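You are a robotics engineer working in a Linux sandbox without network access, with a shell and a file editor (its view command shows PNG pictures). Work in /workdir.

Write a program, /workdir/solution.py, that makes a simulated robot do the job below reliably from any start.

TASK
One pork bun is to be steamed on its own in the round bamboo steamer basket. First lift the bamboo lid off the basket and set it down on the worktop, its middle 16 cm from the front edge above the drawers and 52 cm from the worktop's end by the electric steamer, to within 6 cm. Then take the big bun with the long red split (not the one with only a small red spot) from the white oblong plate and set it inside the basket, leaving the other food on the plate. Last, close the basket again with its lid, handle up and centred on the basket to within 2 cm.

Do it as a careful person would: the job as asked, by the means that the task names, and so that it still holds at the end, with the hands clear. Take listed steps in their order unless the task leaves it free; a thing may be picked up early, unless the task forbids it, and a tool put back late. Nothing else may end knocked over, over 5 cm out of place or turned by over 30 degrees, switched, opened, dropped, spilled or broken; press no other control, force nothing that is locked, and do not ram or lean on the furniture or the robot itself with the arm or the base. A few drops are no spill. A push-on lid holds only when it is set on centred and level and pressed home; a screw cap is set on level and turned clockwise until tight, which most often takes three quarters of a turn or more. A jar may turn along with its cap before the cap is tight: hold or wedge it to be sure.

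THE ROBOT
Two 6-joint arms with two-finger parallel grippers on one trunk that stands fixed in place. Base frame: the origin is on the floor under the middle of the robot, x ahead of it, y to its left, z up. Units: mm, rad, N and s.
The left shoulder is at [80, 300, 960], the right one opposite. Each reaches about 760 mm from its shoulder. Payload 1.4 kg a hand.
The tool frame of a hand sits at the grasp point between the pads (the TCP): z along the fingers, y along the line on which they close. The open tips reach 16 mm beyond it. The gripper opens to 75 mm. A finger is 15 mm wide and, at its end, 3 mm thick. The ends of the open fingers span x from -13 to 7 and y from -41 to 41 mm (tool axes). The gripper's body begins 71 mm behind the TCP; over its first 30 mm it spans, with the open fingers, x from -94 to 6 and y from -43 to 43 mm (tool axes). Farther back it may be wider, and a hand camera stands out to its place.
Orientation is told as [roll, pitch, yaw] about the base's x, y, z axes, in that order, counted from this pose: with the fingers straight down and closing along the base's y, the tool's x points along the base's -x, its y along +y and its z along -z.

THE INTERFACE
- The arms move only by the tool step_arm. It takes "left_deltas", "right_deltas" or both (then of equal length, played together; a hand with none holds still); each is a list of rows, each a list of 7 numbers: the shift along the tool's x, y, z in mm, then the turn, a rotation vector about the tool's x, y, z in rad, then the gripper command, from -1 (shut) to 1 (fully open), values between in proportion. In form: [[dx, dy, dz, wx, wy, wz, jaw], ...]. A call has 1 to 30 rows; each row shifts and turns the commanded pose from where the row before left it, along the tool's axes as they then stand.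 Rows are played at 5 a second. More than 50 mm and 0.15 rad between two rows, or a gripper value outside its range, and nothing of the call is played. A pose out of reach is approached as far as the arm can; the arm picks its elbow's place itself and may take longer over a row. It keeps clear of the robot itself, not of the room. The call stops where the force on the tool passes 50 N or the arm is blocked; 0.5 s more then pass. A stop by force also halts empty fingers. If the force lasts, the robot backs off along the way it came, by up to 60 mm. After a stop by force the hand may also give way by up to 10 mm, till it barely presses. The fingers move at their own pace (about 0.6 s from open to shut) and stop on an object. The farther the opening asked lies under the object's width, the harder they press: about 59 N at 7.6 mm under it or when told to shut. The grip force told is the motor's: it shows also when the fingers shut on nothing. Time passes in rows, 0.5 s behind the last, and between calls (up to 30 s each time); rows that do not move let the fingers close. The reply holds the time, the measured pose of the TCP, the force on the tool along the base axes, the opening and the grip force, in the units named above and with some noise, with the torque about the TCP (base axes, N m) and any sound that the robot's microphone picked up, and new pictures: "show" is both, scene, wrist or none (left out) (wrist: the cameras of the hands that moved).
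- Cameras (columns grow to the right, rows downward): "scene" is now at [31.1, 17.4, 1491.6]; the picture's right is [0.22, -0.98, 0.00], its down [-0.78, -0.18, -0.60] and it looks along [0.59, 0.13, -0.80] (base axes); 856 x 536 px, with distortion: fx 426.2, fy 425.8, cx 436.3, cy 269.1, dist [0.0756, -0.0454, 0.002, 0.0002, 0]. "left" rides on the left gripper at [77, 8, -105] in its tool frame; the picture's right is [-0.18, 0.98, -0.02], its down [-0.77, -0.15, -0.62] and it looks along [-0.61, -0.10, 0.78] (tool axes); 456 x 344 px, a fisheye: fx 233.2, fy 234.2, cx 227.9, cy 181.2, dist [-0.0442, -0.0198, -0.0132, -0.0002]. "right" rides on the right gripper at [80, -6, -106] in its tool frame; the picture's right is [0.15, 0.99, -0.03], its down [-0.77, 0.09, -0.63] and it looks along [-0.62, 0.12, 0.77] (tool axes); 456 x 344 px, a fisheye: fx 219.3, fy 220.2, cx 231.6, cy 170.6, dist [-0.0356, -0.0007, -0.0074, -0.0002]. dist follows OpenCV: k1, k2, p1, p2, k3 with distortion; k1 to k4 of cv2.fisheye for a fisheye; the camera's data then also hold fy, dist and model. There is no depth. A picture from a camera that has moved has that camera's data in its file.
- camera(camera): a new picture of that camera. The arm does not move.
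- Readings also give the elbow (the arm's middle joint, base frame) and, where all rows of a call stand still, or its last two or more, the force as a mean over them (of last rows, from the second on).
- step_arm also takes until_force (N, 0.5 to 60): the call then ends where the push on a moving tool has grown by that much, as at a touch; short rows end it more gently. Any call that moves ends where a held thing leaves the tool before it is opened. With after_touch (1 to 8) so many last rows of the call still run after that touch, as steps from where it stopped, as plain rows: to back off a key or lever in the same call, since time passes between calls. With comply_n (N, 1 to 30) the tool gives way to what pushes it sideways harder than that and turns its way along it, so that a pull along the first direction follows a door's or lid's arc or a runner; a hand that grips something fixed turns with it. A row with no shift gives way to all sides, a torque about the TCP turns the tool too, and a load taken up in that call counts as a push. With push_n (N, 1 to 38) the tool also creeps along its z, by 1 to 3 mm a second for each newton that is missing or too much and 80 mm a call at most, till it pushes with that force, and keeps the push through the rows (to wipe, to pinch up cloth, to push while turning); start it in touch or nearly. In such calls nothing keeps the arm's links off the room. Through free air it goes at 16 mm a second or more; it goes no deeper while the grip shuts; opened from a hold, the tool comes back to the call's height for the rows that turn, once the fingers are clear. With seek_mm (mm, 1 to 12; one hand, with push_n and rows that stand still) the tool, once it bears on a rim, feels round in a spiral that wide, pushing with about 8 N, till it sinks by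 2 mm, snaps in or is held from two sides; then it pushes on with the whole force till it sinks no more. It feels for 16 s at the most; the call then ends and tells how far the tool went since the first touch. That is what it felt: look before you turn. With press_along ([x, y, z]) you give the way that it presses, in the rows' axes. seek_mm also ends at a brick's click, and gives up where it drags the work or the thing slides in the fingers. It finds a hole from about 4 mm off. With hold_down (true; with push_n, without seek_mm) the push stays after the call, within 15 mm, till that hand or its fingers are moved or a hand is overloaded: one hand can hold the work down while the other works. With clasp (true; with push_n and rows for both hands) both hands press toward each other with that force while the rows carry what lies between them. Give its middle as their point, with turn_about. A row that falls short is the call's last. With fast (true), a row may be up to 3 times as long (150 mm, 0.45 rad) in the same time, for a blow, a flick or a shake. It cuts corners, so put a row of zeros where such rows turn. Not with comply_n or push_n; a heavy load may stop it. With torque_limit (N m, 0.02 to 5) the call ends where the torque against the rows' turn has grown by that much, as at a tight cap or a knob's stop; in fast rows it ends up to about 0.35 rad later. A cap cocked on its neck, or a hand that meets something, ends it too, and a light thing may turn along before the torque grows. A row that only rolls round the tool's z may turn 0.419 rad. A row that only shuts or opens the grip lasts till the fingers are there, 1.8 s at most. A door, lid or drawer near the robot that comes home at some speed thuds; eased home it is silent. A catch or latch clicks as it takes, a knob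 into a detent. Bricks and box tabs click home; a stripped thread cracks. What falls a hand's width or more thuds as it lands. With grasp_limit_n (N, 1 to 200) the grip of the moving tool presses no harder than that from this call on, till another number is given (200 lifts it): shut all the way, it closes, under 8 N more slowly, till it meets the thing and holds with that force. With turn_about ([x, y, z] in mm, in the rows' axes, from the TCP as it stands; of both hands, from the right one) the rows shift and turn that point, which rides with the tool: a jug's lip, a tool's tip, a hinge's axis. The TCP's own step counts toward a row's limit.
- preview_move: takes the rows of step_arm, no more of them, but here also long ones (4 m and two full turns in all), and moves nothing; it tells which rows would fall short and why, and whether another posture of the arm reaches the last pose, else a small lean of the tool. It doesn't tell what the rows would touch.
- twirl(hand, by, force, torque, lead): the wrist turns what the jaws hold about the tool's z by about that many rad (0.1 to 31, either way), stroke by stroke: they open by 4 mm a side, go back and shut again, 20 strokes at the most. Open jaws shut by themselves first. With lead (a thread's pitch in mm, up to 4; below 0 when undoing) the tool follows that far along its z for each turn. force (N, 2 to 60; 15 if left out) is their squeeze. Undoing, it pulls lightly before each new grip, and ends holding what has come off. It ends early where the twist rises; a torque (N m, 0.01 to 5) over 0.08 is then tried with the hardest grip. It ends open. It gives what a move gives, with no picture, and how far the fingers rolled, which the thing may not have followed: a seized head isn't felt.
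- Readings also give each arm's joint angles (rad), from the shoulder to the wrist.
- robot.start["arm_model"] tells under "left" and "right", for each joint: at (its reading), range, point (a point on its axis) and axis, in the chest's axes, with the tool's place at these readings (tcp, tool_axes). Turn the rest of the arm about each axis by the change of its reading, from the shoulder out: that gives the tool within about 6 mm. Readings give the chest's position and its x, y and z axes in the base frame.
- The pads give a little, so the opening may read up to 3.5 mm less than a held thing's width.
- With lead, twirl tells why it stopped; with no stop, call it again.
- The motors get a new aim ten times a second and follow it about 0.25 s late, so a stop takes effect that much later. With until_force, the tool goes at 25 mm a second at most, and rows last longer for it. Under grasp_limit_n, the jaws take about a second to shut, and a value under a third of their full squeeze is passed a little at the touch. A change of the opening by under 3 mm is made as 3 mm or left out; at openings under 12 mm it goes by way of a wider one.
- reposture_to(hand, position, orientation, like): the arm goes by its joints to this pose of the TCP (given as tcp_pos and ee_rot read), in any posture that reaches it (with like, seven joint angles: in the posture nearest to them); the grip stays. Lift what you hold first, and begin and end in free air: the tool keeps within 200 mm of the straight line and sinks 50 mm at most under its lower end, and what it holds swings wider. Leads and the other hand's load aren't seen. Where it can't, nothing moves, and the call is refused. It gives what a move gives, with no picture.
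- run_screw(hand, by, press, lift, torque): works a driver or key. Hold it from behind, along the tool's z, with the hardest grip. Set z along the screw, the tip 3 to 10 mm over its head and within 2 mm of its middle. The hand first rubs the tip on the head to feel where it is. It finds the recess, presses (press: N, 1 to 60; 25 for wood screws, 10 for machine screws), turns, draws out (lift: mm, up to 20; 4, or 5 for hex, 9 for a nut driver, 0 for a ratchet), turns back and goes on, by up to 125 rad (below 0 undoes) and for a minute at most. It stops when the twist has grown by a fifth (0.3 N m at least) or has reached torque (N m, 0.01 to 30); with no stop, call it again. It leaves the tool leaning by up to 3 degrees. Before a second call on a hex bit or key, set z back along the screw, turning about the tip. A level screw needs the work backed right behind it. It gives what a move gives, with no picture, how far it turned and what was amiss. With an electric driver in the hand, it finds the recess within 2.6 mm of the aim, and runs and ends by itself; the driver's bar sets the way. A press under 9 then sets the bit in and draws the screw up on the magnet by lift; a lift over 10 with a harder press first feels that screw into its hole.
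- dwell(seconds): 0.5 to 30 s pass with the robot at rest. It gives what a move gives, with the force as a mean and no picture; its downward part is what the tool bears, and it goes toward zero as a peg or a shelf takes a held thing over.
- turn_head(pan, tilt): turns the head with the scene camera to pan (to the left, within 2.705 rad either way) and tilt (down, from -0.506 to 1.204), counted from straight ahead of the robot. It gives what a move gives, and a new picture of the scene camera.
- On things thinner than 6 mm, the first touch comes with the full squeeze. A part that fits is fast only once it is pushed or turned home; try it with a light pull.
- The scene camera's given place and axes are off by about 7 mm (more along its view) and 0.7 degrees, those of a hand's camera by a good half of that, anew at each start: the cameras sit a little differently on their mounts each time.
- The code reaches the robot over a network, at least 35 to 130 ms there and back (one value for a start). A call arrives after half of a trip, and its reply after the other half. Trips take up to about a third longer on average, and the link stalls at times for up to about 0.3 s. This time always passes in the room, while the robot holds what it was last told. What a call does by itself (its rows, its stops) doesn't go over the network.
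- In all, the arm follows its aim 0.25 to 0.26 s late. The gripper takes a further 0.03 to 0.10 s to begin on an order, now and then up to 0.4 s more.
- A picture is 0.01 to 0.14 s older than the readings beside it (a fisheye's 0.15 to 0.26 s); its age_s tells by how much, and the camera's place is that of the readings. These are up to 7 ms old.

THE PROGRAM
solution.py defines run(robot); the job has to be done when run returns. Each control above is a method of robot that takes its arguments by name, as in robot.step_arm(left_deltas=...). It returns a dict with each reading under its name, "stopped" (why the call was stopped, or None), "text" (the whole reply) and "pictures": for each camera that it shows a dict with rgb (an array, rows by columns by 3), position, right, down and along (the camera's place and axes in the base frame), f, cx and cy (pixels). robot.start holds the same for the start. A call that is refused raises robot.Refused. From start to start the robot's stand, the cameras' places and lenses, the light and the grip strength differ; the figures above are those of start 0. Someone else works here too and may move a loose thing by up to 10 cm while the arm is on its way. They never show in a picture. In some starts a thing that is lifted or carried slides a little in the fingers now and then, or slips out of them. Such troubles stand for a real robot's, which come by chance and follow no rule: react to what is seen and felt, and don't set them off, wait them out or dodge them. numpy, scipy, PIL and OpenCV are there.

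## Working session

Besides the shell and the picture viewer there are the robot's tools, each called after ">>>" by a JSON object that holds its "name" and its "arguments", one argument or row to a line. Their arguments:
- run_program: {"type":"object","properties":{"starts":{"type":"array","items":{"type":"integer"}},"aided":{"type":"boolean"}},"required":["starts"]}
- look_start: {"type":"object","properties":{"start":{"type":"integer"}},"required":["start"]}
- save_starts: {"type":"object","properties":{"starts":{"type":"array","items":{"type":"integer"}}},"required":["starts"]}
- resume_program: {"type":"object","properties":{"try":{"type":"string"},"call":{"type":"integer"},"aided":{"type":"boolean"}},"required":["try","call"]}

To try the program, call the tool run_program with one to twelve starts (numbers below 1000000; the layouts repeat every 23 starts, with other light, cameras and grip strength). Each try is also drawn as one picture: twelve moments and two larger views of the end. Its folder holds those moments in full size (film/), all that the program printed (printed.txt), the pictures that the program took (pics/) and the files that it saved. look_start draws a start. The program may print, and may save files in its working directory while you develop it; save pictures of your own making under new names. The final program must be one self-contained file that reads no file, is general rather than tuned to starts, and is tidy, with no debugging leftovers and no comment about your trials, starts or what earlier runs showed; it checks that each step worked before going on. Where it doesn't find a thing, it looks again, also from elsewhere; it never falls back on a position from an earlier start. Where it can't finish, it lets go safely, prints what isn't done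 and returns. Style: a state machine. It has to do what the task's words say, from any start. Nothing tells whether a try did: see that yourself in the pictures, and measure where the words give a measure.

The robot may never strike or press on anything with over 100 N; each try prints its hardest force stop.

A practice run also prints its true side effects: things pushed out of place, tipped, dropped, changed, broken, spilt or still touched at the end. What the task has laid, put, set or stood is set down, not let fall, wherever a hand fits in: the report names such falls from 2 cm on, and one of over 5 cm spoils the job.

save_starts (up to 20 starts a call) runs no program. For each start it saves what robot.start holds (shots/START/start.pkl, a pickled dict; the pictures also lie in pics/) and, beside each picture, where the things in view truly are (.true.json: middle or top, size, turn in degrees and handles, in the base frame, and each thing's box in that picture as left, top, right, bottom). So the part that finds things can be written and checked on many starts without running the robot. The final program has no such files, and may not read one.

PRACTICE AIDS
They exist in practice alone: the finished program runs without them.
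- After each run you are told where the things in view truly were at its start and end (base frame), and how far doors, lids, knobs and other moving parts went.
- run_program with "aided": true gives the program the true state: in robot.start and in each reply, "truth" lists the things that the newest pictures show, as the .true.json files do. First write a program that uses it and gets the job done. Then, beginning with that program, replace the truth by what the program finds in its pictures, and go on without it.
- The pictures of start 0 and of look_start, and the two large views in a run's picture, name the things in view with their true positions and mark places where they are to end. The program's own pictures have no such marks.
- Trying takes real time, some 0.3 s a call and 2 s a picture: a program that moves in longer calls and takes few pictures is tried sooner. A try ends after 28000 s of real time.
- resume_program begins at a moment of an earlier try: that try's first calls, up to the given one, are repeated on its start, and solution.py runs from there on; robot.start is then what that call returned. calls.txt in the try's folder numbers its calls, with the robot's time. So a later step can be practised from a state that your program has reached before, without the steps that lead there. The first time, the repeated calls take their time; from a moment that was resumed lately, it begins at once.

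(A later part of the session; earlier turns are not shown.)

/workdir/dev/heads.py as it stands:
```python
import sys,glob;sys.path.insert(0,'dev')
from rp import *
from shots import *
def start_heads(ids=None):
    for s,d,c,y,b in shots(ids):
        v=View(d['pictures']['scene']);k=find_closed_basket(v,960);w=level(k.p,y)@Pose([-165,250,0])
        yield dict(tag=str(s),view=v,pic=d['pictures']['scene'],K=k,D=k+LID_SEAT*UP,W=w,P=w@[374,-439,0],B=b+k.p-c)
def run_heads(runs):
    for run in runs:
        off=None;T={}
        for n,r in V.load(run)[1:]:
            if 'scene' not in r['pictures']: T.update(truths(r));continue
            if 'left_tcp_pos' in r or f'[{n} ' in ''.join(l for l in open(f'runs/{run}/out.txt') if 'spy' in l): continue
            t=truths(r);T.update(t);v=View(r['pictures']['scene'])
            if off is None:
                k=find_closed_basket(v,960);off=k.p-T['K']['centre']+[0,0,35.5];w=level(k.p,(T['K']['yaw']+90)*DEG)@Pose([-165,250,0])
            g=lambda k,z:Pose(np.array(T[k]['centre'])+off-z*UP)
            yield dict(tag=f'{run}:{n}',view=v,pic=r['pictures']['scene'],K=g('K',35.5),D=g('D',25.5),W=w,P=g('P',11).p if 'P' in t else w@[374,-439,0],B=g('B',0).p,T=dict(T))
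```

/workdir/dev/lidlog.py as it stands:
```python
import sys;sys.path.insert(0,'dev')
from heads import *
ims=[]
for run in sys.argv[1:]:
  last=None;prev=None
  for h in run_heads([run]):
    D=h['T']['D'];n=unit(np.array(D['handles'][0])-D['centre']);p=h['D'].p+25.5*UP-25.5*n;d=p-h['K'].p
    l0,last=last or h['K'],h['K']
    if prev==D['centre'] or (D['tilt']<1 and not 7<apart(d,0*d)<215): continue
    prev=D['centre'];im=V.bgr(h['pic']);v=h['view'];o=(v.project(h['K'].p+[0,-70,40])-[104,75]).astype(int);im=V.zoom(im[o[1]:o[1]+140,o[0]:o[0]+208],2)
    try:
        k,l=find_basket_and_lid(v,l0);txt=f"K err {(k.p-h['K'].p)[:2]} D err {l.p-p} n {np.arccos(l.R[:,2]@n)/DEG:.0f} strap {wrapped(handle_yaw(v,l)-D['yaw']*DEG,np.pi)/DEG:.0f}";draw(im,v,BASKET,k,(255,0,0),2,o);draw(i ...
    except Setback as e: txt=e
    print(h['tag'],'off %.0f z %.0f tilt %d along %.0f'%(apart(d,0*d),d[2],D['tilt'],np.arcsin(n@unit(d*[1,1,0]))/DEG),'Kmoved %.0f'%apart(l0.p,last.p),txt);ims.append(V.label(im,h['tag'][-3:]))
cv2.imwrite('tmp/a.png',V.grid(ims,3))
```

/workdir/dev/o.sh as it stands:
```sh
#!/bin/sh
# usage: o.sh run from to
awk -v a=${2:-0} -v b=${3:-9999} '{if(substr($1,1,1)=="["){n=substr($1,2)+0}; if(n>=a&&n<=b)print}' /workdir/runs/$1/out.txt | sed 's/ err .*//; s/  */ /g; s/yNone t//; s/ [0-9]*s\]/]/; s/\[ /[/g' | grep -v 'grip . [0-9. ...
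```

>>> {"name": "run_program", "arguments": {
  "starts": [23],
  "aided": true
}}

```text
start 23: the program ran to its end; ended at 1018 s after 676 calls; force stops 0; side effects: dumpling plate was pushed out of place; picture: runs/029_start23/film.png
truly, at the start (base frame, mm): bamboo basket lid middle [542.0, 127.0, 991.0], turned -90.0 degrees; front worktop strip top [514.0, -453.0, 902.0], turned -90.0 degrees; split pork bun middle [720.0, -17.0, 925.0]; bamboo steamer middle [542.0, 127.0, 938.0], turned -90.0 degrees; top middle unit pan drawer middle [624.0, -455.0, 772.0], slid to 0.0 (shut 0.0, open 475.0); top left unit drawer middle [630.0, 95.0, 772.0], slid to 0.0 (shut 0.0, open 475.0); steamer timer knob middle [724.0, 250.0, 975.0], turned to 0.0 degrees (shut 0.0, open 270.0); keep-warm button middle [731.0, 197.0, 957.0], slid to -0.0 (shut 0.0, open 2.0); shumai dumpling middle [720.0, -131.0, 920.0]; start button middle [730.0, 162.0, 957.0], slid to -0.0 (shut 0.0, open 2.0)
truly, at the end (base frame, mm): bamboo basket lid middle [534.0, -148.0, 928.0], turned 19.0 degrees; front worktop strip top [514.0, -453.0, 902.0], turned -90.0 degrees; split pork bun middle [410.0, -303.0, 919.0]; bamboo steamer top [542.0, 130.0, 918.0], turned -88.0 degrees; bamboo steamer middle [542.0, 130.0, 938.0], turned -88.0 degrees; shumai dumpling middle [501.0, -464.0, 920.0]; shumai dumpling middle [504.0, -423.0, 920.0]; shumai dumpling middle [529.0, -474.0, 919.0]; shumai dumpling middle [534.0, -437.0, 921.0]; shumai dumpling middle [529.0, -404.0, 920.0]; baking paper middle [533.0, -422.0, 909.0], its own corners [[483.0, -342.0, 910.0], [479.0, -497.0, 914.0], [584.0, -501.0, 912.0], [589.0, -345.0, 909.0]], 100% lying open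; shumai dumpling middle [561.0, -475.0, 920.0]; oblong dumpling plate middle [536.0, -399.0, 914.0], turned -91.0 degrees; shumai dumpling middle [573.0, -444.0, 919.0]; shumai dumpling middle [567.0, -410.0, 918.0]; round pork bun middle [565.0, -355.0, 924.0]
truly, parts that move: top middle unit pan drawer slides from 0 (shut) to 475 (open) mm: 0 at the start, 0 to 0 on the way, 0 at the end; top left unit drawer slides from 0 (shut) to 475 (open) mm: 0 at the start, 0 to 0 on the way, 0 at the end; steamer timer knob turns from 0 (shut) to 270 (open) degrees: 0 at the start, 0 to 0 on the way, 0 at the end; keep-warm button slides from 0 (shut) to 2 (open) mm: -0 at the start, -0 to -0 on the way, -0 at the end; start button slides from 0 (shut) to 2 (open) mm: -0 at the start, -0 to -0 on the way, -0 at the end; left browning dial turns from 0 (shut) to 240 (open) degrees: 48 at the start, 48 to 48 on the way, 48 at the end; left stop button slides from 0 (shut) to 2 (open) mm: -0 at the start, -0 to -0 on the way, -0 at the end; right stop button slides from 0 (shut) to 2 (open) mm: -0 at the start, -0 to -0 on the way, -0 at the end
{'take_plate': 1, 'take_lid': 6, 'recover': 19, 'take_bun': 15}
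lay_lid: TEST lid let go at 14
lay_lid: TEST lid let go at 31
lay_lid: TEST lid let go at 75
lay_lid: TEST lid let go at 125
take_lid: the strap is not between the fingers
place_bun: TEST bun let go at ()
place_bun: TEST bun let go at (130, 530)
take_bun: the bun is not between the fingers
take_bun: the bun is not between the fingers
take_bun: the bun is not between the fingers
take_bun: the bun is not between the fingers
take_bun: the bun is not between the fingers
take_bun: the bun is not between the fingers
take_bun: the bun is not between the fingers
take_bun: the bun is not between the fi
```

```bash
cd /workdir && python3 dev/lidlog.py 029_start23 | head -12; dev/o.sh 029_start23 | grep -E 'TRUTH|TEST|\] basket|truth' | sed 's/basket.* bun /bun /; s/truth D.* B \[/ B [/; s/ K .*//' | awk '/TEST bun/{p=1} p||/TRUTH/' | head -30
```

```text
029_start23:77 off 16 z 69 tilt 7 along -5 Kmoved 0 K err [-0.4  0.8] D err [ 0.5  1.2 -0. ] n 1 strap 4
029_start23:110 off 28 z 72 tilt 11 along -12 Kmoved 2 K err [-0.6  1.2] D err [-0.2  3.3 -1.6] n 3 strap 2
029_start23:141 off 74 z 71 tilt 0 along 0 Kmoved 1 K err [-1.4  0.9] D err [-0.2  2.4  0. ] n 0 strap 4
029_start23:178 off 182 z 31 tilt 21 along 23 Kmoved 0 K err [-1.3  0.9] D err [-3.9  1.5  3.3] n 3 strap 2
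029_start23:202 off 180 z 31 tilt 21 along 22 Kmoved 0 K err [-1.3  1. ] D err [-2.2  1.9  3.9] n 1 strap 2
[202] USED TRUTH
place_bun: TEST bun let go at ()
[276] bun [131. -723.8 6. ]
[276]  B [123.9 -733.6 26.7] 
place_bun: TEST bun let go at (130, 530)
[308] bun [227.3 -571.1 35. ]
[308]  B [27.9 -684.6 20.7] 
[337] bun [227.3 -571.2 35. ]
[337]  B [27.9 -684.6 20.7] 
[371] bun [229.3 -569.1 35. ]
[371]  B [27.9 -684.6 20.7] 
[400] bun [226.8 -570.4 35. ]
[400]  B [27.9 -684.6 20.7] 
[431] bun [230.3 -567.1 35. ]
[431]  B [27.9 -684.6 20.7] 
[459] bun [227.4 -571.1 35. ]
[459]  B [27.9 -684.6 20.7] 
[490] bun [229.3 -569.2 35. ]
[490]  B [27.9 -684.6 20.7] 
[521] bun [227.2 -571.2 35. ]
[521]  B [27.9 -684.6 20.7] 
[552] bun [230.3 -567.1 35. ]
[552]  B [27.9 -684.6 20.7] 
[583] bun [227.3 -571.1 35. ]
[583]  B [27.9 -684.6 20.7] 
[615] bun [227.4 -571.1 35. ]
[615]  B [27.9 -684.6 20.7] 
[648] bun [229.4 -569.1 35. ]
[648]  B [27.9 -684.6 20.7] 
[676] bun [227.5 -571. 35. ]
```

```bash
cd /workdir && wc -l src/*.py && cat src/e_job.py
```

```text
  141 src/a_base.py
  329 src/b_vision.py
  250 src/c_arm.py
  127 src/d_plan.py
  321 src/e_job.py
 1168 total
# ---------------------------------------------------------------- the job

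class Job:
    """The state machine. Each state is a method that returns the next state."""

    HEAD_POSES = (0.0, 0.8), (0.15, 0.9), (-0.15, 0.85), (0.35, 0.75), (-0.35, 0.75)
    ATTEMPTS = 8
    CRUISE, PLATE_BERTH = 160.0, 260.0

    def __init__(self, robot):
        self.robot = robot
        self.arms = [Arm(robot, side) for side in ('left', 'right')]
        self.attempts, self.head = Counter(), None
        self.worktop = self.basket = self.lid = self.strap = self.plate = self.bun = self.earlier = None
        self.plate_route, self.bun_inside = None, False
        self.plan = self.hold = self.way_back = None

    def run(self):
        state = self.look
        while state:
            try:
                state = state()
            except (Setback, self.robot.Refused) as setback:
                print(f'{state.__name__}: {setback}')
                state = self.attempt(self.recover, 3 * self.ATTEMPTS)

    def attempt(self, state, limit=ATTEMPTS):
        self.attempts[state.__name__] += 1
        return state if self.attempts[state.__name__] <= limit else self.finish

    # states

    def look(self):
        """With the hands out of the way find everything anew, from other head poses if need be."""
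        for arm in self.arms:
            self.withdraw(arm)
        for head in self.HEAD_POSES:
            if head != self.head:
                self.robot.turn_head(pan=head[0], tilt=head[1])
                self.head = head
            try:
                self.take_in(View(self.robot.camera(camera='scene')['pictures']['scene']))
                return self.decide
            except Setback as setback:
                print(f'look: {setback}')
        return self.finish

    def decide(self):
        if not self.bun_inside:
            if self.lid_on and self.plate_stops() and self.plan_bun(self.arms).margin < 10:
                return self.attempt(self.take_plate)
            if self.lid_on or apart(self.lid.p, self.lid_goal) > 45:
                return self.attempt(self.take_lid)
            return self.attempt(self.take_bun)
        if not self.lid_seated:
            return self.attempt(self.take_lid)
        if self.plate_route and self.plate_stops():
            return self.attempt(self.take_plate)
        return self.finish

    def take_plate(self):
        """Pinch the plate's front rim, with the lower finger just off the worktop."""
        here = level(self.plate.p, self.plate.yaw)
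        basket = disc(self.basket.p, LID_SEAT + HANDLE_TOP, BAMBOO_RADIUS)
        self.prepare(lambda arms: plan_plate_slide(arms, self.plate, [here, *self.plate_stops()], [basket]))
        arm, grip, ahead = self.plan.arm, self.plan.grip, heading(here.yaw)
        arm.grip(26)
        for rise, back in (130, 70), (45, 35):
            arm.swing(grip + (rise * UP - back * ahead))
            self.sight(arm, self.plate.p)
        arm.settle(grip + (10 * UP - 28 * ahead))
        arm.touch_down(grip + -28 * ahead, 'the worktop')
        grip = grip.at_height(arm.pose.p[2] + 1)
        arm.settle(grip + -24 * grip.R[:, 2])
        arm.settle(grip, 5)
        arm.grip(0, 20)
        if not 2 < arm.opening < 12:
            raise Setback("the plate's rim is not between the fingers")
        self.hold = here.inverse() @ arm.pose
        self.plate_route = self.plate_route or self.route_to_berth()
        return self.slide_plate

    def slide_plate(self):
        arm = self.plan.arm
        for stop in self.plate_stops():
            arm.move(stop @ self.hold, step=10)
            self.plate = stop @ level(self.plate.p, self.plate.yaw).inverse() @ self.plate
            if not arm.holds():
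                raise Setback("the plate's rim slipped out of the fingers")
        arm.grip(19)
        arm.move(arm.pose + -30 * arm.pose.R[:, 2], step=6)
        return self.look

    def take_lid(self):
        """Pinch the strap with the fingertips on the lid, and lift it."""
        goal, leeway = (self.basket.p + LID_SEAT * UP, 0) if self.bun_inside else (self.lid_goal, 30)
        self.prepare(lambda arms: plan_lid_move(arms, self.lid, self.strap, goal, leeway, self.obstacles()))
        arm, grip, ahead = self.plan.arm, self.plan.take.grip, heading(self.plan.take.yaw)
        arm.grip(50)
        for lookout in grip.at_height(self.basket.p[2] + self.CRUISE + 10) + -70 * ahead, grip + (40 * UP - 35 * ahead):
            arm.swing(lookout)
            self.sight(arm, self.lid.p)
        arm.settle(grip + 10 * UP)
        arm.touch_down(grip, 'the lid')
        arm.move(arm.pose + 1.5 * UP)
        arm.grip(0, 45)
        if not 3 < arm.opening < 16:
            raise Setback('the strap is not between the fingers')
        self.hold = (self.lid @ level([0, 0, 0], self.plan.take.yaw)).inverse() @ arm.pose
        self.way_back = [arm.pose]
        self.carry(arm.drawn_in(arm.pose + (LID_LIFT if self.lid_on else 18) * UP), 'the lid', exactly=True)
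        return self.seat_lid if self.bun_inside else self.lay_lid

    def lay_lid(self):
        rest = level(self.plan.leave.place, self.plan.leave.yaw) @ self.hold
        if self.lid_on:
            self.carry(beside_basket(self.plan.arm.pose, rest), 'the lid')
        self.carry(rest + 14 * UP, 'the lid', exactly=True)
        self.plan.arm.touch_down(rest, 'the worktop')
        return self.release_lid

    def seat_lid(self):
        """Lower the lid's lip into the basket while the other hand's camera watches from the side."""
        arm, seat = self.plan.arm, level(self.plan.leave.place, self.plan.leave.yaw)
        watcher = next(other for other in self.arms if other is not arm)
        over = seat @ self.hold + LID_LIFT * UP
        if not self.lid_on:
            self.carry(beside_basket(over, arm.pose), 'the lid')
        self.carry(over, 'the lid')
        yaw = watcher.facing(seat.p)
        watcher.grip(14)
        watcher.swing(Pose(seat.p + 60 * UP - 160 * heading(yaw), attitude(yaw, 52 * DEG)))
        for tolerance in 0, 2, 2, 2.5, 2.5, 3, 3, np.inf:
            lid = watcher.watch_lid(self.basket, arm.pose @ self.hold.inverse())
            self.hold = lid.inverse() @ arm.pose
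            if apart(lid.p, seat.p) < tolerance:
                arm.touch_down(seat @ self.hold, 'the basket')
                if tolerance == np.inf or arm.pose.p[2] < (seat @ self.hold).p[2] + 4:
                    break
            self.carry(seat @ self.hold + 17 * UP, 'the lid', exactly=True)
        return self.release_lid

    def release_lid(self):
        self.way_back = None
        self.plan.arm.grip(36)
        self.plan.arm.rise_to(self.plan.arm.pose.p[2] + 35)
        return self.look

    def take_bun(self):
        """Close on the bun from both sides, no harder than it takes to feel it, and lift it."""
        self.prepare(self.plan_bun)
        arm, take = self.plan.arm, self.plan.take
        grip, ahead = take.grip, heading(take.yaw)
        for rise, back in (125, 50), (85, 30):
            arm.swing(Pose(grip.p + rise * UP - back * ahead, attitude(take.yaw, take.lean - 10 * DEG)))
            self.sight(arm, self.bun)
        arm.grip(72)
        arm.settle(arm.drawn_in(grip + (38 * UP - 10 * ahead)))
        self.sight(arm, self.bun)
        arm.settle(grip, 6)
        arm.grip(48, 3)
        if not arm.holds():
            raise Setback('the bun is not between the fingers')
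        self.way_back = [arm.pose]
        self.carry(arm.drawn_in(arm.pose + 55 * UP), 'the bun')
        return self.place_bun

    def place_bun(self):
        """Carry the bun over its place, see that this is still there, and set it down."""
        arm, rest = self.plan.arm, self.plan.leave.grip
        over = arm.drawn_in(rest.at_height(self.basket.p[2] + BASKET_HEIGHT + BUN_GRIP + 22))
        self.carry(arm.pose.toward(over, 0.4).at_height(over.p[2]), 'the bun')
        self.carry(over, 'the bun')
        self.sight(arm, rest.p, held=over.p - BUN_GRIP * UP + BUN.points)
        self.carry(over, 'the bun')
        arm.move(rest, step=6)
        if arm.pose.p[2] > rest.p[2] + 14:
            raise Setback('the bun has met something on its way down')
        arm.settle(rest)
        arm.move(arm.pose + 1.5 * UP)
        self.way_back = None
        arm.grip(BUN_FREE)
        arm.move(over, step=10)
        return self.look

    def recover(self):
        """Put what is still held back where it was taken, let go and back off."""
        way_back, self.way_back = self.way_back, None
        if self.plan and not self.plan.arm.parked:
            arm = self.plan.arm
            self.withdraw(next(other for other in self.arms if other is not arm))
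            if way_back and arm.holds():
                arm.move(*way_back[::-1])
            arm.grip(arm.opening + 15)
            arm.move(arm.pose + -30 * arm.pose.R[:, 2], step=8)
        return self.look

    def finish(self):
        return None

    # what is known

    @property
    def lid_on(self):
        return apart(self.lid.p, self.basket.p) < 1.95 * BAMBOO_RADIUS

    @property
    def lid_seated(self):
        return apart(self.lid.p, self.basket.p) < 7

    @property
    def lid_goal(self):
        return self.worktop @ [LID_FROM_FRONT, -LID_FROM_END, 0]

    def obstacles(self):
        return [surface(self.basket.p[2]), wall(self.basket)]

    def plan_bun(self, arms):
        lid = self.lid_goal if self.lid_on else self.lid.p
        obstacles = [*self.obstacles(), disc(lid, LID_HEIGHT, BAMBOO_RADIUS), disc(lid, HANDLE_TOP, 20)]
        relief = self.arms if apart(self.bun, lid) > BAMBOO_RADIUS else []
        square = self.plate.yaw if self.on_plate(self.bun) else None
        return plan_bun_move(arms, relief, self.bun, square, self.basket, lid, obstacles)

    def on_plate(self, place):
        return (np.abs(self.plate.inverse() @ place)[:2] < PLATE_HALF).all()

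    def route_to_berth(self):
        """From where the plate stands, past the basket, to near the front edge beyond the lid's place."""
        home, basket = self.worktop.inverse() @ self.plate.p, self.worktop.inverse() @ self.basket.p
        lane = min(home[1], basket[1] - BAMBOO_RADIUS - 18 - PLATE_HALF[1])
        places = [(home[0] - 40, lane), (LID_FROM_FRONT + 45, lane), (LID_FROM_FRONT, -LID_FROM_END - self.PLATE_BERTH)]
        return [level(self.plate.p, self.plate.yaw)] + [self.worktop @ Pose([*place, 0]) for place in places]

    def plate_stops(self):
        """What is left of the plate's route: out to its berth or, once the bun is in the basket, home."""
        route = (self.plate_route or self.route_to_berth())[::-1 if self.bun_inside else 1]
        if apart(self.plate.p, route[-1].p) < 20:
            return []
        detours = [apart(a.p, self.plate.p) + apart(self.plate.p, b.p) - apart(a.p, b.p) for a, b in zip(route, route[1:])]
        return route[np.argmin(detours) + 1:]

    def take_in(self, view):
        """Find all things in a view of the head camera; `first_view` is one with the bun on the plate."""
        if not self.earlier:
            self.basket, self.plate = find_closed_basket(view, self.arms[0].foot[2]), None
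            self.worktop = find_worktop(view, self.basket)
        self.basket, self.lid = find_basket_and_lid(view, self.basket)
        self.strap = handle_yaw(view, self.lid)
        if not self.lid_on:
            self.bun_inside = find_bun_on_bamboo(view, self.basket.p + BASKET_FLOOR * UP) is not None
        around = view.without(self.basket @ BASKET.points, self.lid @ LID.points)
        self.plate = find_plate(around, self.worktop, self.plate)
        if not self.bun_inside:
            self.bun = self.find_bun(view, around)

    def find_bun(self, view, around):
        """The bun on the plate by its split, else on the lid, else wherever it has newly come to lie."""
        floor = self.plate @ grid(*[np.arange(-half, half) for half in PLATE_HALF - 12]) + PLATE_FLOOR * UP
        bun = find_split_bun(around, floor)
        if bun is not None:
            self.earlier = around
            return bun
        if self.earlier:
            bun = find_bun_on_bamboo(view, self.lid.p + (LID_HEIGHT - 2) * UP)
            if bun is not None:
                return bun
            bun = find_fallen_bun(around, self.earlier, self.worktop)
            if bun is not None:
                return view.along_sight(bun, bun[2] + PLATE_FLOOR * self.on_plate(bun))
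            bun, score = fit_bun(around, self.bun, 20)
            if score > 0.65:
                return bun
        raise Setback('the split bun is not in sight')

    # shared steps

    def withdraw(self, arm):
        if not arm.parked:
            arm.rise_to(self.basket.p[2] + self.CRUISE if self.basket else arm.foot[2])
            arm.park()

    def prepare(self, planner):
        """Choose an arm, let it take its bearings from the basket, and plan with what that taught."""
        self.plan = planner(self.arms)
        arm = self.plan.arm
        yaw = arm.facing(self.basket.p)
        arm.swing(Pose(self.basket.p + self.CRUISE * UP - 150 * heading(yaw), attitude(yaw, 35 * DEG)))
        if self.lid_on and not self.lid_seated:
            self.lid = arm.watch_lid(self.basket, self.lid)
        else:
            self.sight(arm, self.basket.p)
        self.plan = planner([arm])

    def sight(self, arm, place, held=None):
        """Correct the arm by the thing nearest to a place, which has to be where the head saw it."""
        things = {'closed basket': (CLOSED_BASKET, self.basket)} if self.lid_seated else {'basket': (BASKET, self.basket), 'lid': (LID, self.lid)}
        things['plate'] = PLATE, self.plate
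        name = min(things, key=lambda each: apart(things[each][1].p, place))
        body, pose = things.pop(name)
        hiding = [at @ other.points for other, at in things.values() if other is not PLATE]
        if not self.bun_inside:
            hiding.append(self.bun + BUN.points if held is None else held)
        if not arm.sight(arm.view(), body, pose, hiding):
            raise Setback(f'the {name} is not seen where it was')

    def carry(self, target, name, exactly=False):
        arm = self.plan.arm
        (arm.settle if exactly else arm.move)(target)
        if not arm.holds():
            raise Setback(f'{name} is not in the hand')
        self.way_back.append(target)


def beside_basket(over, far):
    """The pose, on the level way from over the basket toward far, where a held lid is just clear of it."""
    return over.toward(far, min(1, (2 * BAMBOO_RADIUS + 15) / apart(over.p, far.p))).at_height(over.p[2])


def run(robot):
    Job(robot).run()
```

```bash
cd /workdir && cat src/a_base.py && cat dev/mk.sh dev/dbg.py dev/drop_tail.py dev/ed.py
```

```text
"""Put the split pork bun into the bamboo steamer basket and close the basket again.

A state machine looks at the worktop with the head camera after every step and picks the next
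step from what it sees. Near a thing, the hand's camera corrects the arm's own idea of where it
is. If the bun lies beyond reach, the plate is slid nearer by its rim and slid back at the end.
Lengths are in mm and angles in rad, in the base frame as the head camera sees it.
"""
from collections import Counter
from copy import copy
from itertools import product

import cv2
import numpy as np
from scipy import ndimage
from scipy.spatial.transform import Rotation

DEG = np.pi / 180
UP = np.array([0.0, 0.0, 1.0])
FINGERS_DOWN = np.diag([-1.0, 1.0, -1.0])

LID_FROM_FRONT, LID_FROM_END = 160.0, 520.0
BAMBOO_RADIUS, BASKET_BORE, BASKET_HEIGHT, BASKET_FLOOR = 100.0, 91.0, 71.0, 16.0
LID_SEAT, LID_HEIGHT, HANDLE_TOP = 63.5, 37.0, 51.0
PLATE_HALF, PLATE_CORNER, PLATE_HEIGHT, PLATE_FLOOR = np.array([73.0, 116.5]), 31.0, 21.0, 6.0
BUN_RADIUS, BUN_HEIGHT = 30.0, 39.0


class Setback(Exception):
    """A step did not work out; the state machine looks again and decides anew."""


# ---------------------------------------------------------------- geometry

class Pose:
    """A place p with axes R; `pose @ x` carries points or another pose, `pose + v` shifts it."""

    def __init__(self, p, R=np.eye(3)):
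        self.p, self.R = np.array(p, float), R

    def __matmul__(self, other):
        if isinstance(other, Pose):
            return Pose(self @ other.p, self.R @ other.R)
        return np.asarray(other, float) @ self.R.T + self.p

    def __add__(self, shift):
        return Pose(self.p + shift, self.R)

    def inverse(self):
        back = np.linalg.inv(self.R)
        return Pose(-back @ self.p, back)

    def at_height(self, z):
        return Pose([*self.p[:2], z], self.R)

    def nudged(self, values):
        """Shifted by the first three values and tilted by the other two."""
        return Pose(self.p + values[:3], turned([*values[3:], 0]) @ self.R)

    def turn_to(self, other):
        return Rotation.from_matrix(self.R.T @ other.R).as_rotvec()

    def toward(self, other, share):
        return Pose(self.p + share * (other.p - self.p), self.R @ turned(share * self.turn_to(other)))

    @property
    def yaw(self):
        return bearing(self.R[:, 0])


def turned(vector):
    return Rotation.from_rotvec(vector).as_matrix()


def level(place, yaw=0.0):
    return Pose(place, turned(yaw * UP))


def attitude(yaw, lean, roll=0.0):
    """Tool axes with the fingers leaning from straight down toward the heading yaw."""
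    return Rotation.from_euler('ZY', [yaw, -lean]).as_matrix() @ FINGERS_DOWN @ turned(roll * UP)


def heading(yaw):
    return np.array([np.cos(yaw), np.sin(yaw), 0.0])


def bearing(vector):
    return np.arctan2(vector[1], vector[0])


def wrapped(angle, period=2 * np.pi):
    return (angle + period / 2) % period - period / 2


def apart(a, b):
    """Level distance between two places."""
    return np.hypot(*(a - b)[:2])


def unit(vectors):
    return vectors / (np.linalg.norm(vectors, axis=-1, keepdims=True) + 1e-9)


def grid(xs, ys):
    return np.stack(np.meshgrid(xs, ys, [0.0], indexing='ij'), -1)[:, :, 0]


def rings(*profile):
    """Points on level circles, each given as (radius, height)."""
    circle = np.array([heading(a) for a in (np.arange(96) + 0.5) * np.pi / 48])
    return np.concatenate([radius * circle + height * UP for radius, height in profile])


class Body:
    """A convex shape whose outline shows in a picture layer as a drop, or a ridge, of at least `contrast`."""

    def __init__(self, points, layer='straw', contrast=0.05, ridge=False):
        self.points, self.layer, self.contrast, self.ridge = points, layer, contrast, ridge

    def outline(self, eye, count=120):
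        """Evenly spread points of the body that form its outline as seen from eye."""
        rays = unit(self.points - eye)
        along = unit(rays.mean(0))
        right = unit(np.cross(along, UP + 1e-3))
        flat = rays @ np.c_[right, np.cross(along, right)] / np.maximum(rays @ along, 0.05)[:, None]
        hull = cv2.convexHull(flat.astype(np.float32) * 1000, returnPoints=False)[:, 0]
        loop = np.r_[hull, hull[0]]
        run = np.r_[0, np.cumsum(np.linalg.norm(np.diff(rays[loop], axis=0), axis=1))]
        stops = np.linspace(0, run[-1], count, endpoint=False)
        return np.stack([np.interp(stops, run, column) for column in self.points[loop].T], 1)


BASKET = Body(rings((98, 0), (98, BASKET_HEIGHT)))
LID = Body(rings((88, 0), (100, 8), (100, 31), (97, 33), (10, LID_HEIGHT)))
CLOSED_BASKET = Body(np.r_[BASKET.points, LID.points + LID_SEAT * UP])
CORNER = rings((PLATE_CORNER, PLATE_HEIGHT))
PLATE = Body(CORNER + np.sign(CORNER) * [*(PLATE_HALF - PLATE_CORNER), 0], 'light', 0.02, ridge=True)
BUN = Body(rings((30, 14), (29, 21), (25, 29), (17, 35), (5, BUN_HEIGHT)), 'light', 0.03)
FINGERTIP = np.array([*product((-3, 4), (0, 3), [16]), *product((-27, -1), (0, 13), [-12])], float)


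#!/bin/sh
cd /workdir; cat src/*.py > dev/sol.py
if [ "$1" = clean ]; then cp dev/sol.py solution.py; elif [ -n "$1" ]; then cat dev/sol.py "$@" > solution.py; fi


# ======== debug wrapper
import sys, pickle, time, functools
np.set_printoptions(precision=1, suppress=True, linewidth=220)
_D = dict(n=0, t=0, truth={}, fits=[], ims=[], log=[], job=None)
_N = {'oblong dumpling plate': 'P', 'split pork bun': 'B', 'bamboo basket lid': 'D', 'bamboo steamer': 'K'}
class _Robot:
    def __init__(s, r): s.r = r; s.start = r.start; s.Refused = r.Refused
    def __getattr__(s, k):
        f = getattr(s.r, k)
        def g(**kw):
            _D['n'] += 1
            r = f(**kw); _D['t'] = r.get('t', _D['t'])
            if r.get('pictures'):
                _D['truth'] = {_N[t['name']]: t for t in r.get('truth', []) if t['name'] in _N and 'centre' in t}
                _D['log'].append((_D['n'], r)); _D['pic'] = list(r['pictures'].values())[0]
            ex = [f'{a}={r[a]}' for a in r if 'sound' in a or 'reach' in a]
            if r.get('stopped') or ex: _p('  !!', k, r.get('stopped'), ex)
            return r
        return g
def _p(*a): print(f"[{_D['n']} {_D['t']:.0f}s]", *a)
def _wrap(cls, name, after=None, before=None):
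    f = getattr(cls, name)
    @functools.wraps(f)
    def g(s, *a, **k):
        if before: before(s, *a)
        try: r = f(s, *a, **k)
        except Setback:
            if name == 'watch_lid': _shot('watch fail', _D['fits'][-1:])
            raise
        if after: after(s, r, *a)
        return r
    setattr(cls, name, g)
def _draw(im, view, body, pose, col):
    px = view.project(pose @ body.outline(pose.inverse() @ view.camera.p))
    for p, ok in zip(px, view.shows(px)):
        cv2.circle(im, tuple(int(x) for x in np.round(p)), 0, col if ok else (0, 255, 0), -1)
def _shot(tag, fits):
    im = np.ascontiguousarray(_D['pic']['rgb'][:, :, ::-1])
    for f in fits: _draw(im, f.view, f.body, f.pose, (255, 0, 0))
    im = np.ascontiguousarray(im[::-1, ::-1])
    for c, w in (((0, 0, 0), 3), ((0, 255, 0), 1)): cv2.putText(im, f"{_D['n']} {tag}", (4, 16), 0, 0.5, c, w)
    cv2.imwrite(f"h{_D['n']:03d}.png", im)
def _bn(b): return next(k for k, v in globals().items() if v is b) if any(v is b for v in globals().values()) else 'BOTH'
def _sight(a, r, view, body, *_):
    f = _D['fits'][-1]; d = f.values - f.guess
    _p('  sight', a.side[0], _bn(body), r, '%.2f %.2f chi %.1f' % (f.match, f.seen, d @ f.trust @ d), 'd', a.true_pose(f.values).p - a.true_pose(f.guess).p, 'err', a.error[:6] / DEG, a.error[6:])
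    _shot(_bn(body), [f])
def _tilt(R): return np.array([-R[1, 2], R[0, 2]]) / DEG
def _watch(a, r, basket, guess):
    f = _D['fits'][-1]; T = _D['truth']
    tr = (np.array(T['D']['centre']) - T['K']['centre'], T['D'].get('tilt')) if 'D' in T and 'K' in T else ''
    _p('  watch %.2f %.2f' % (f.match, f.seen), 'guess', guess.p - basket.p, 'seen', r.p - basket.p, _tilt(r.R), 'true', tr); _shot('watch', _D['fits'][-2:])
def _took(j, r, view):
    W = j.worktop.inverse()
    _p('  basket', W @ j.basket.p, 'lid', W @ j.lid.p, _tilt(j.lid.R), 'strap %.0f' % (j.strap / DEG), 'plate', (W @ j.plate.p)[:2], '%.1f' % ((j.plate.yaw - j.worktop.yaw) / DEG), 'bun', j.bun_inside or W @ j.bun)
    if _D['truth']: _p('  truth', *[f"{k} {W @ t['centre']} y{t.get('yaw')} t{t.get('tilt', '')}" for k, t in _D['truth'].items()])
_wrap(Fit, '__init__', lambda s, r, *a: _D['fits'].append(s))
_wrap(Arm, 'sight', _sight); _wrap(Arm, 'watch_lid', _watch); _wrap(Job, 'take_in', _took)
_wrap(Arm, 'touch_down', lambda a, r, t, *_: _p('  touch', a.side[0], r, a.pose.p - t.p))
_wrap(Arm, 'settle', lambda a, r, t, *_: np.linalg.norm(a.pose.p - t.p) > 2 and _p('  settle', a.side[0], a.pose.p - t.p, 'slack %.0f' % a.slack(t)))
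_wrap(Arm, 'mount_error', lambda a, r, *_: _p('  mount', a.side[0], r, ['%.2f' % f.match for f in _D['fits'][-2:]]))
_wrap(Arm, 'grip', lambda a, r, o, *_: _p('  grip', a.side[0], o, a.opening, a.squeeze))
for _k in 'take_plate take_lid lay_lid seat_lid take_bun place_bun recover finish'.split():
    _wrap(Job, _k, before=lambda j, k=_k: _p(k.upper()))
def _plan(name):
    f = globals()[name]
    def g(*a):
        p = f(*a); _p('  ' + name, p.arm.side, 'm %.0f' % p.margin, *['%s m%.0f y%.0f l%.0f' % (k, q.margin, q.yaw / DEG, np.arccos(-q.grip.R[2, 2]) / DEG) for k, q in vars(p).items() if isinstance(q, Plan)]); return p
    globals()[name] = g
for _k in 'plan_lid_move plan_bun_move plan_plate_slide'.split(): _plan(_k)
_CT = []
_wrap(Arm, 'follow', lambda a, r, path: _CT.append((_D['n'], a.side, sys._getframe(3).f_code.co_name, a._b, np.array(path), a.inverse(a.aim)[0], a.joints, a.friction, a.sag, a.squeeze > .3)), lambda a, path: setattr(a, '_b', a.joints))
def _spy(a, o, *_):
    if o == BUN_FREE and 'truth' in a.robot.start:
        a.robot.camera(camera='scene'); T = _D['truth']; _p('  spy', a.opening, a.squeeze, *[(k, t['centre']) for k, t in T.items() if k in 'BK'])
_wrap(Arm, 'grip', None, _spy)
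def run(robot):
    out = sys.stdout; sys.stdout = open('out.txt', 'w')
    try:
        _D['log'].append((0, robot.start)); j = Job(_Robot(robot)); j.run()
    finally:
        sys.stdout.flush(); sys.stdout = out; pickle.dump(_D['log'], open('log.pkl', 'wb')); pickle.dump(_CT, open('ct.pkl', 'wb'))
    print(dict(j.attempts)); print(''.join(l for l in open('out.txt') if l[0] != '[')[:600])

_lay, _place = Job.lay_lid, Job.place_bun
def lay_lid(j):
    if not _LIDS: return _lay(j)
    off = _LIDS.pop(0); arm = j.plan.arm
    at = j.basket.p + (LID_SEAT + LID_LIFT) * UP + off * unit(j.lid_goal - j.basket.p)
    arm.move(arm.pose + 30 * UP, level(at, j.plan.leave.yaw) @ j.hold); arm.grip(40); arm.grip(0)
    raise Setback(f'TEST lid let go at {off}')
def place_bun(j):
    if not _BUNS: return _place(j)
    uv = _BUNS.pop(0); arm = j.plan.arm
    if uv is None: raise SystemError('test over')
    arm.move(Pose(j.worktop @ [uv[0], -uv[1], 105], arm.pose.R) if uv else arm.pose); arm.grip(75); arm.grip(45)
    raise Setback(f'TEST bun let go at {uv}')
Job.lay_lid, Job.place_bun = lay_lid, place_bun
Job.attempt.__defaults__ = (14,)
_ti = Job.take_in
def take_in(j, view):
    k = len(_LIDS), len(_BUNS); _D.setdefault('same', Counter())[k] += 1
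    try: _ti(j, view)
    except Setback:
        if _D['same'][k] < 2: raise
    T = _D['truth']
    if _D['same'][k] > 1 and 'D' in T and T['D']['tilt'] > 1:
        off = _D['off']; n = unit(np.array(T['D']['handles'][0]) - T['D']['centre'])
        j.basket = Pose(T['K']['centre'] + off - 35.5 * UP)
        j.lid = Pose(T['D']['centre'] + off - 25.5 * n, turned(unit(np.cross(UP, n)) * T['D']['tilt'] * DEG)); j.strap = T['D']['yaw'] * DEG
        _p('  USED TRUTH')
        if _D['same'][k] > 3: raise SystemError('stuck')
    if 'off' not in _D: _D['off'] = j.basket.p + 35.5 * UP - T['K']['centre']
Job.take_in = take_in
def sub(f,a,b):
    s=open(f).read(); assert s.count(a)==1,(f,a,s.count(a)); open(f,'w').write(s.replace(a,b))
def between(f,a,b,new):
    s=open(f).read(); i=s.index(a); j=s.index(b,i+1) if b else len(s); open(f,'w').write(s[:i]+new+s[j:])
A,B,C,D,J=['/workdir/src/'+x for x in ('a_base.py','b_vision.py','c_arm.py','d_plan.py','e_job.py')]
```

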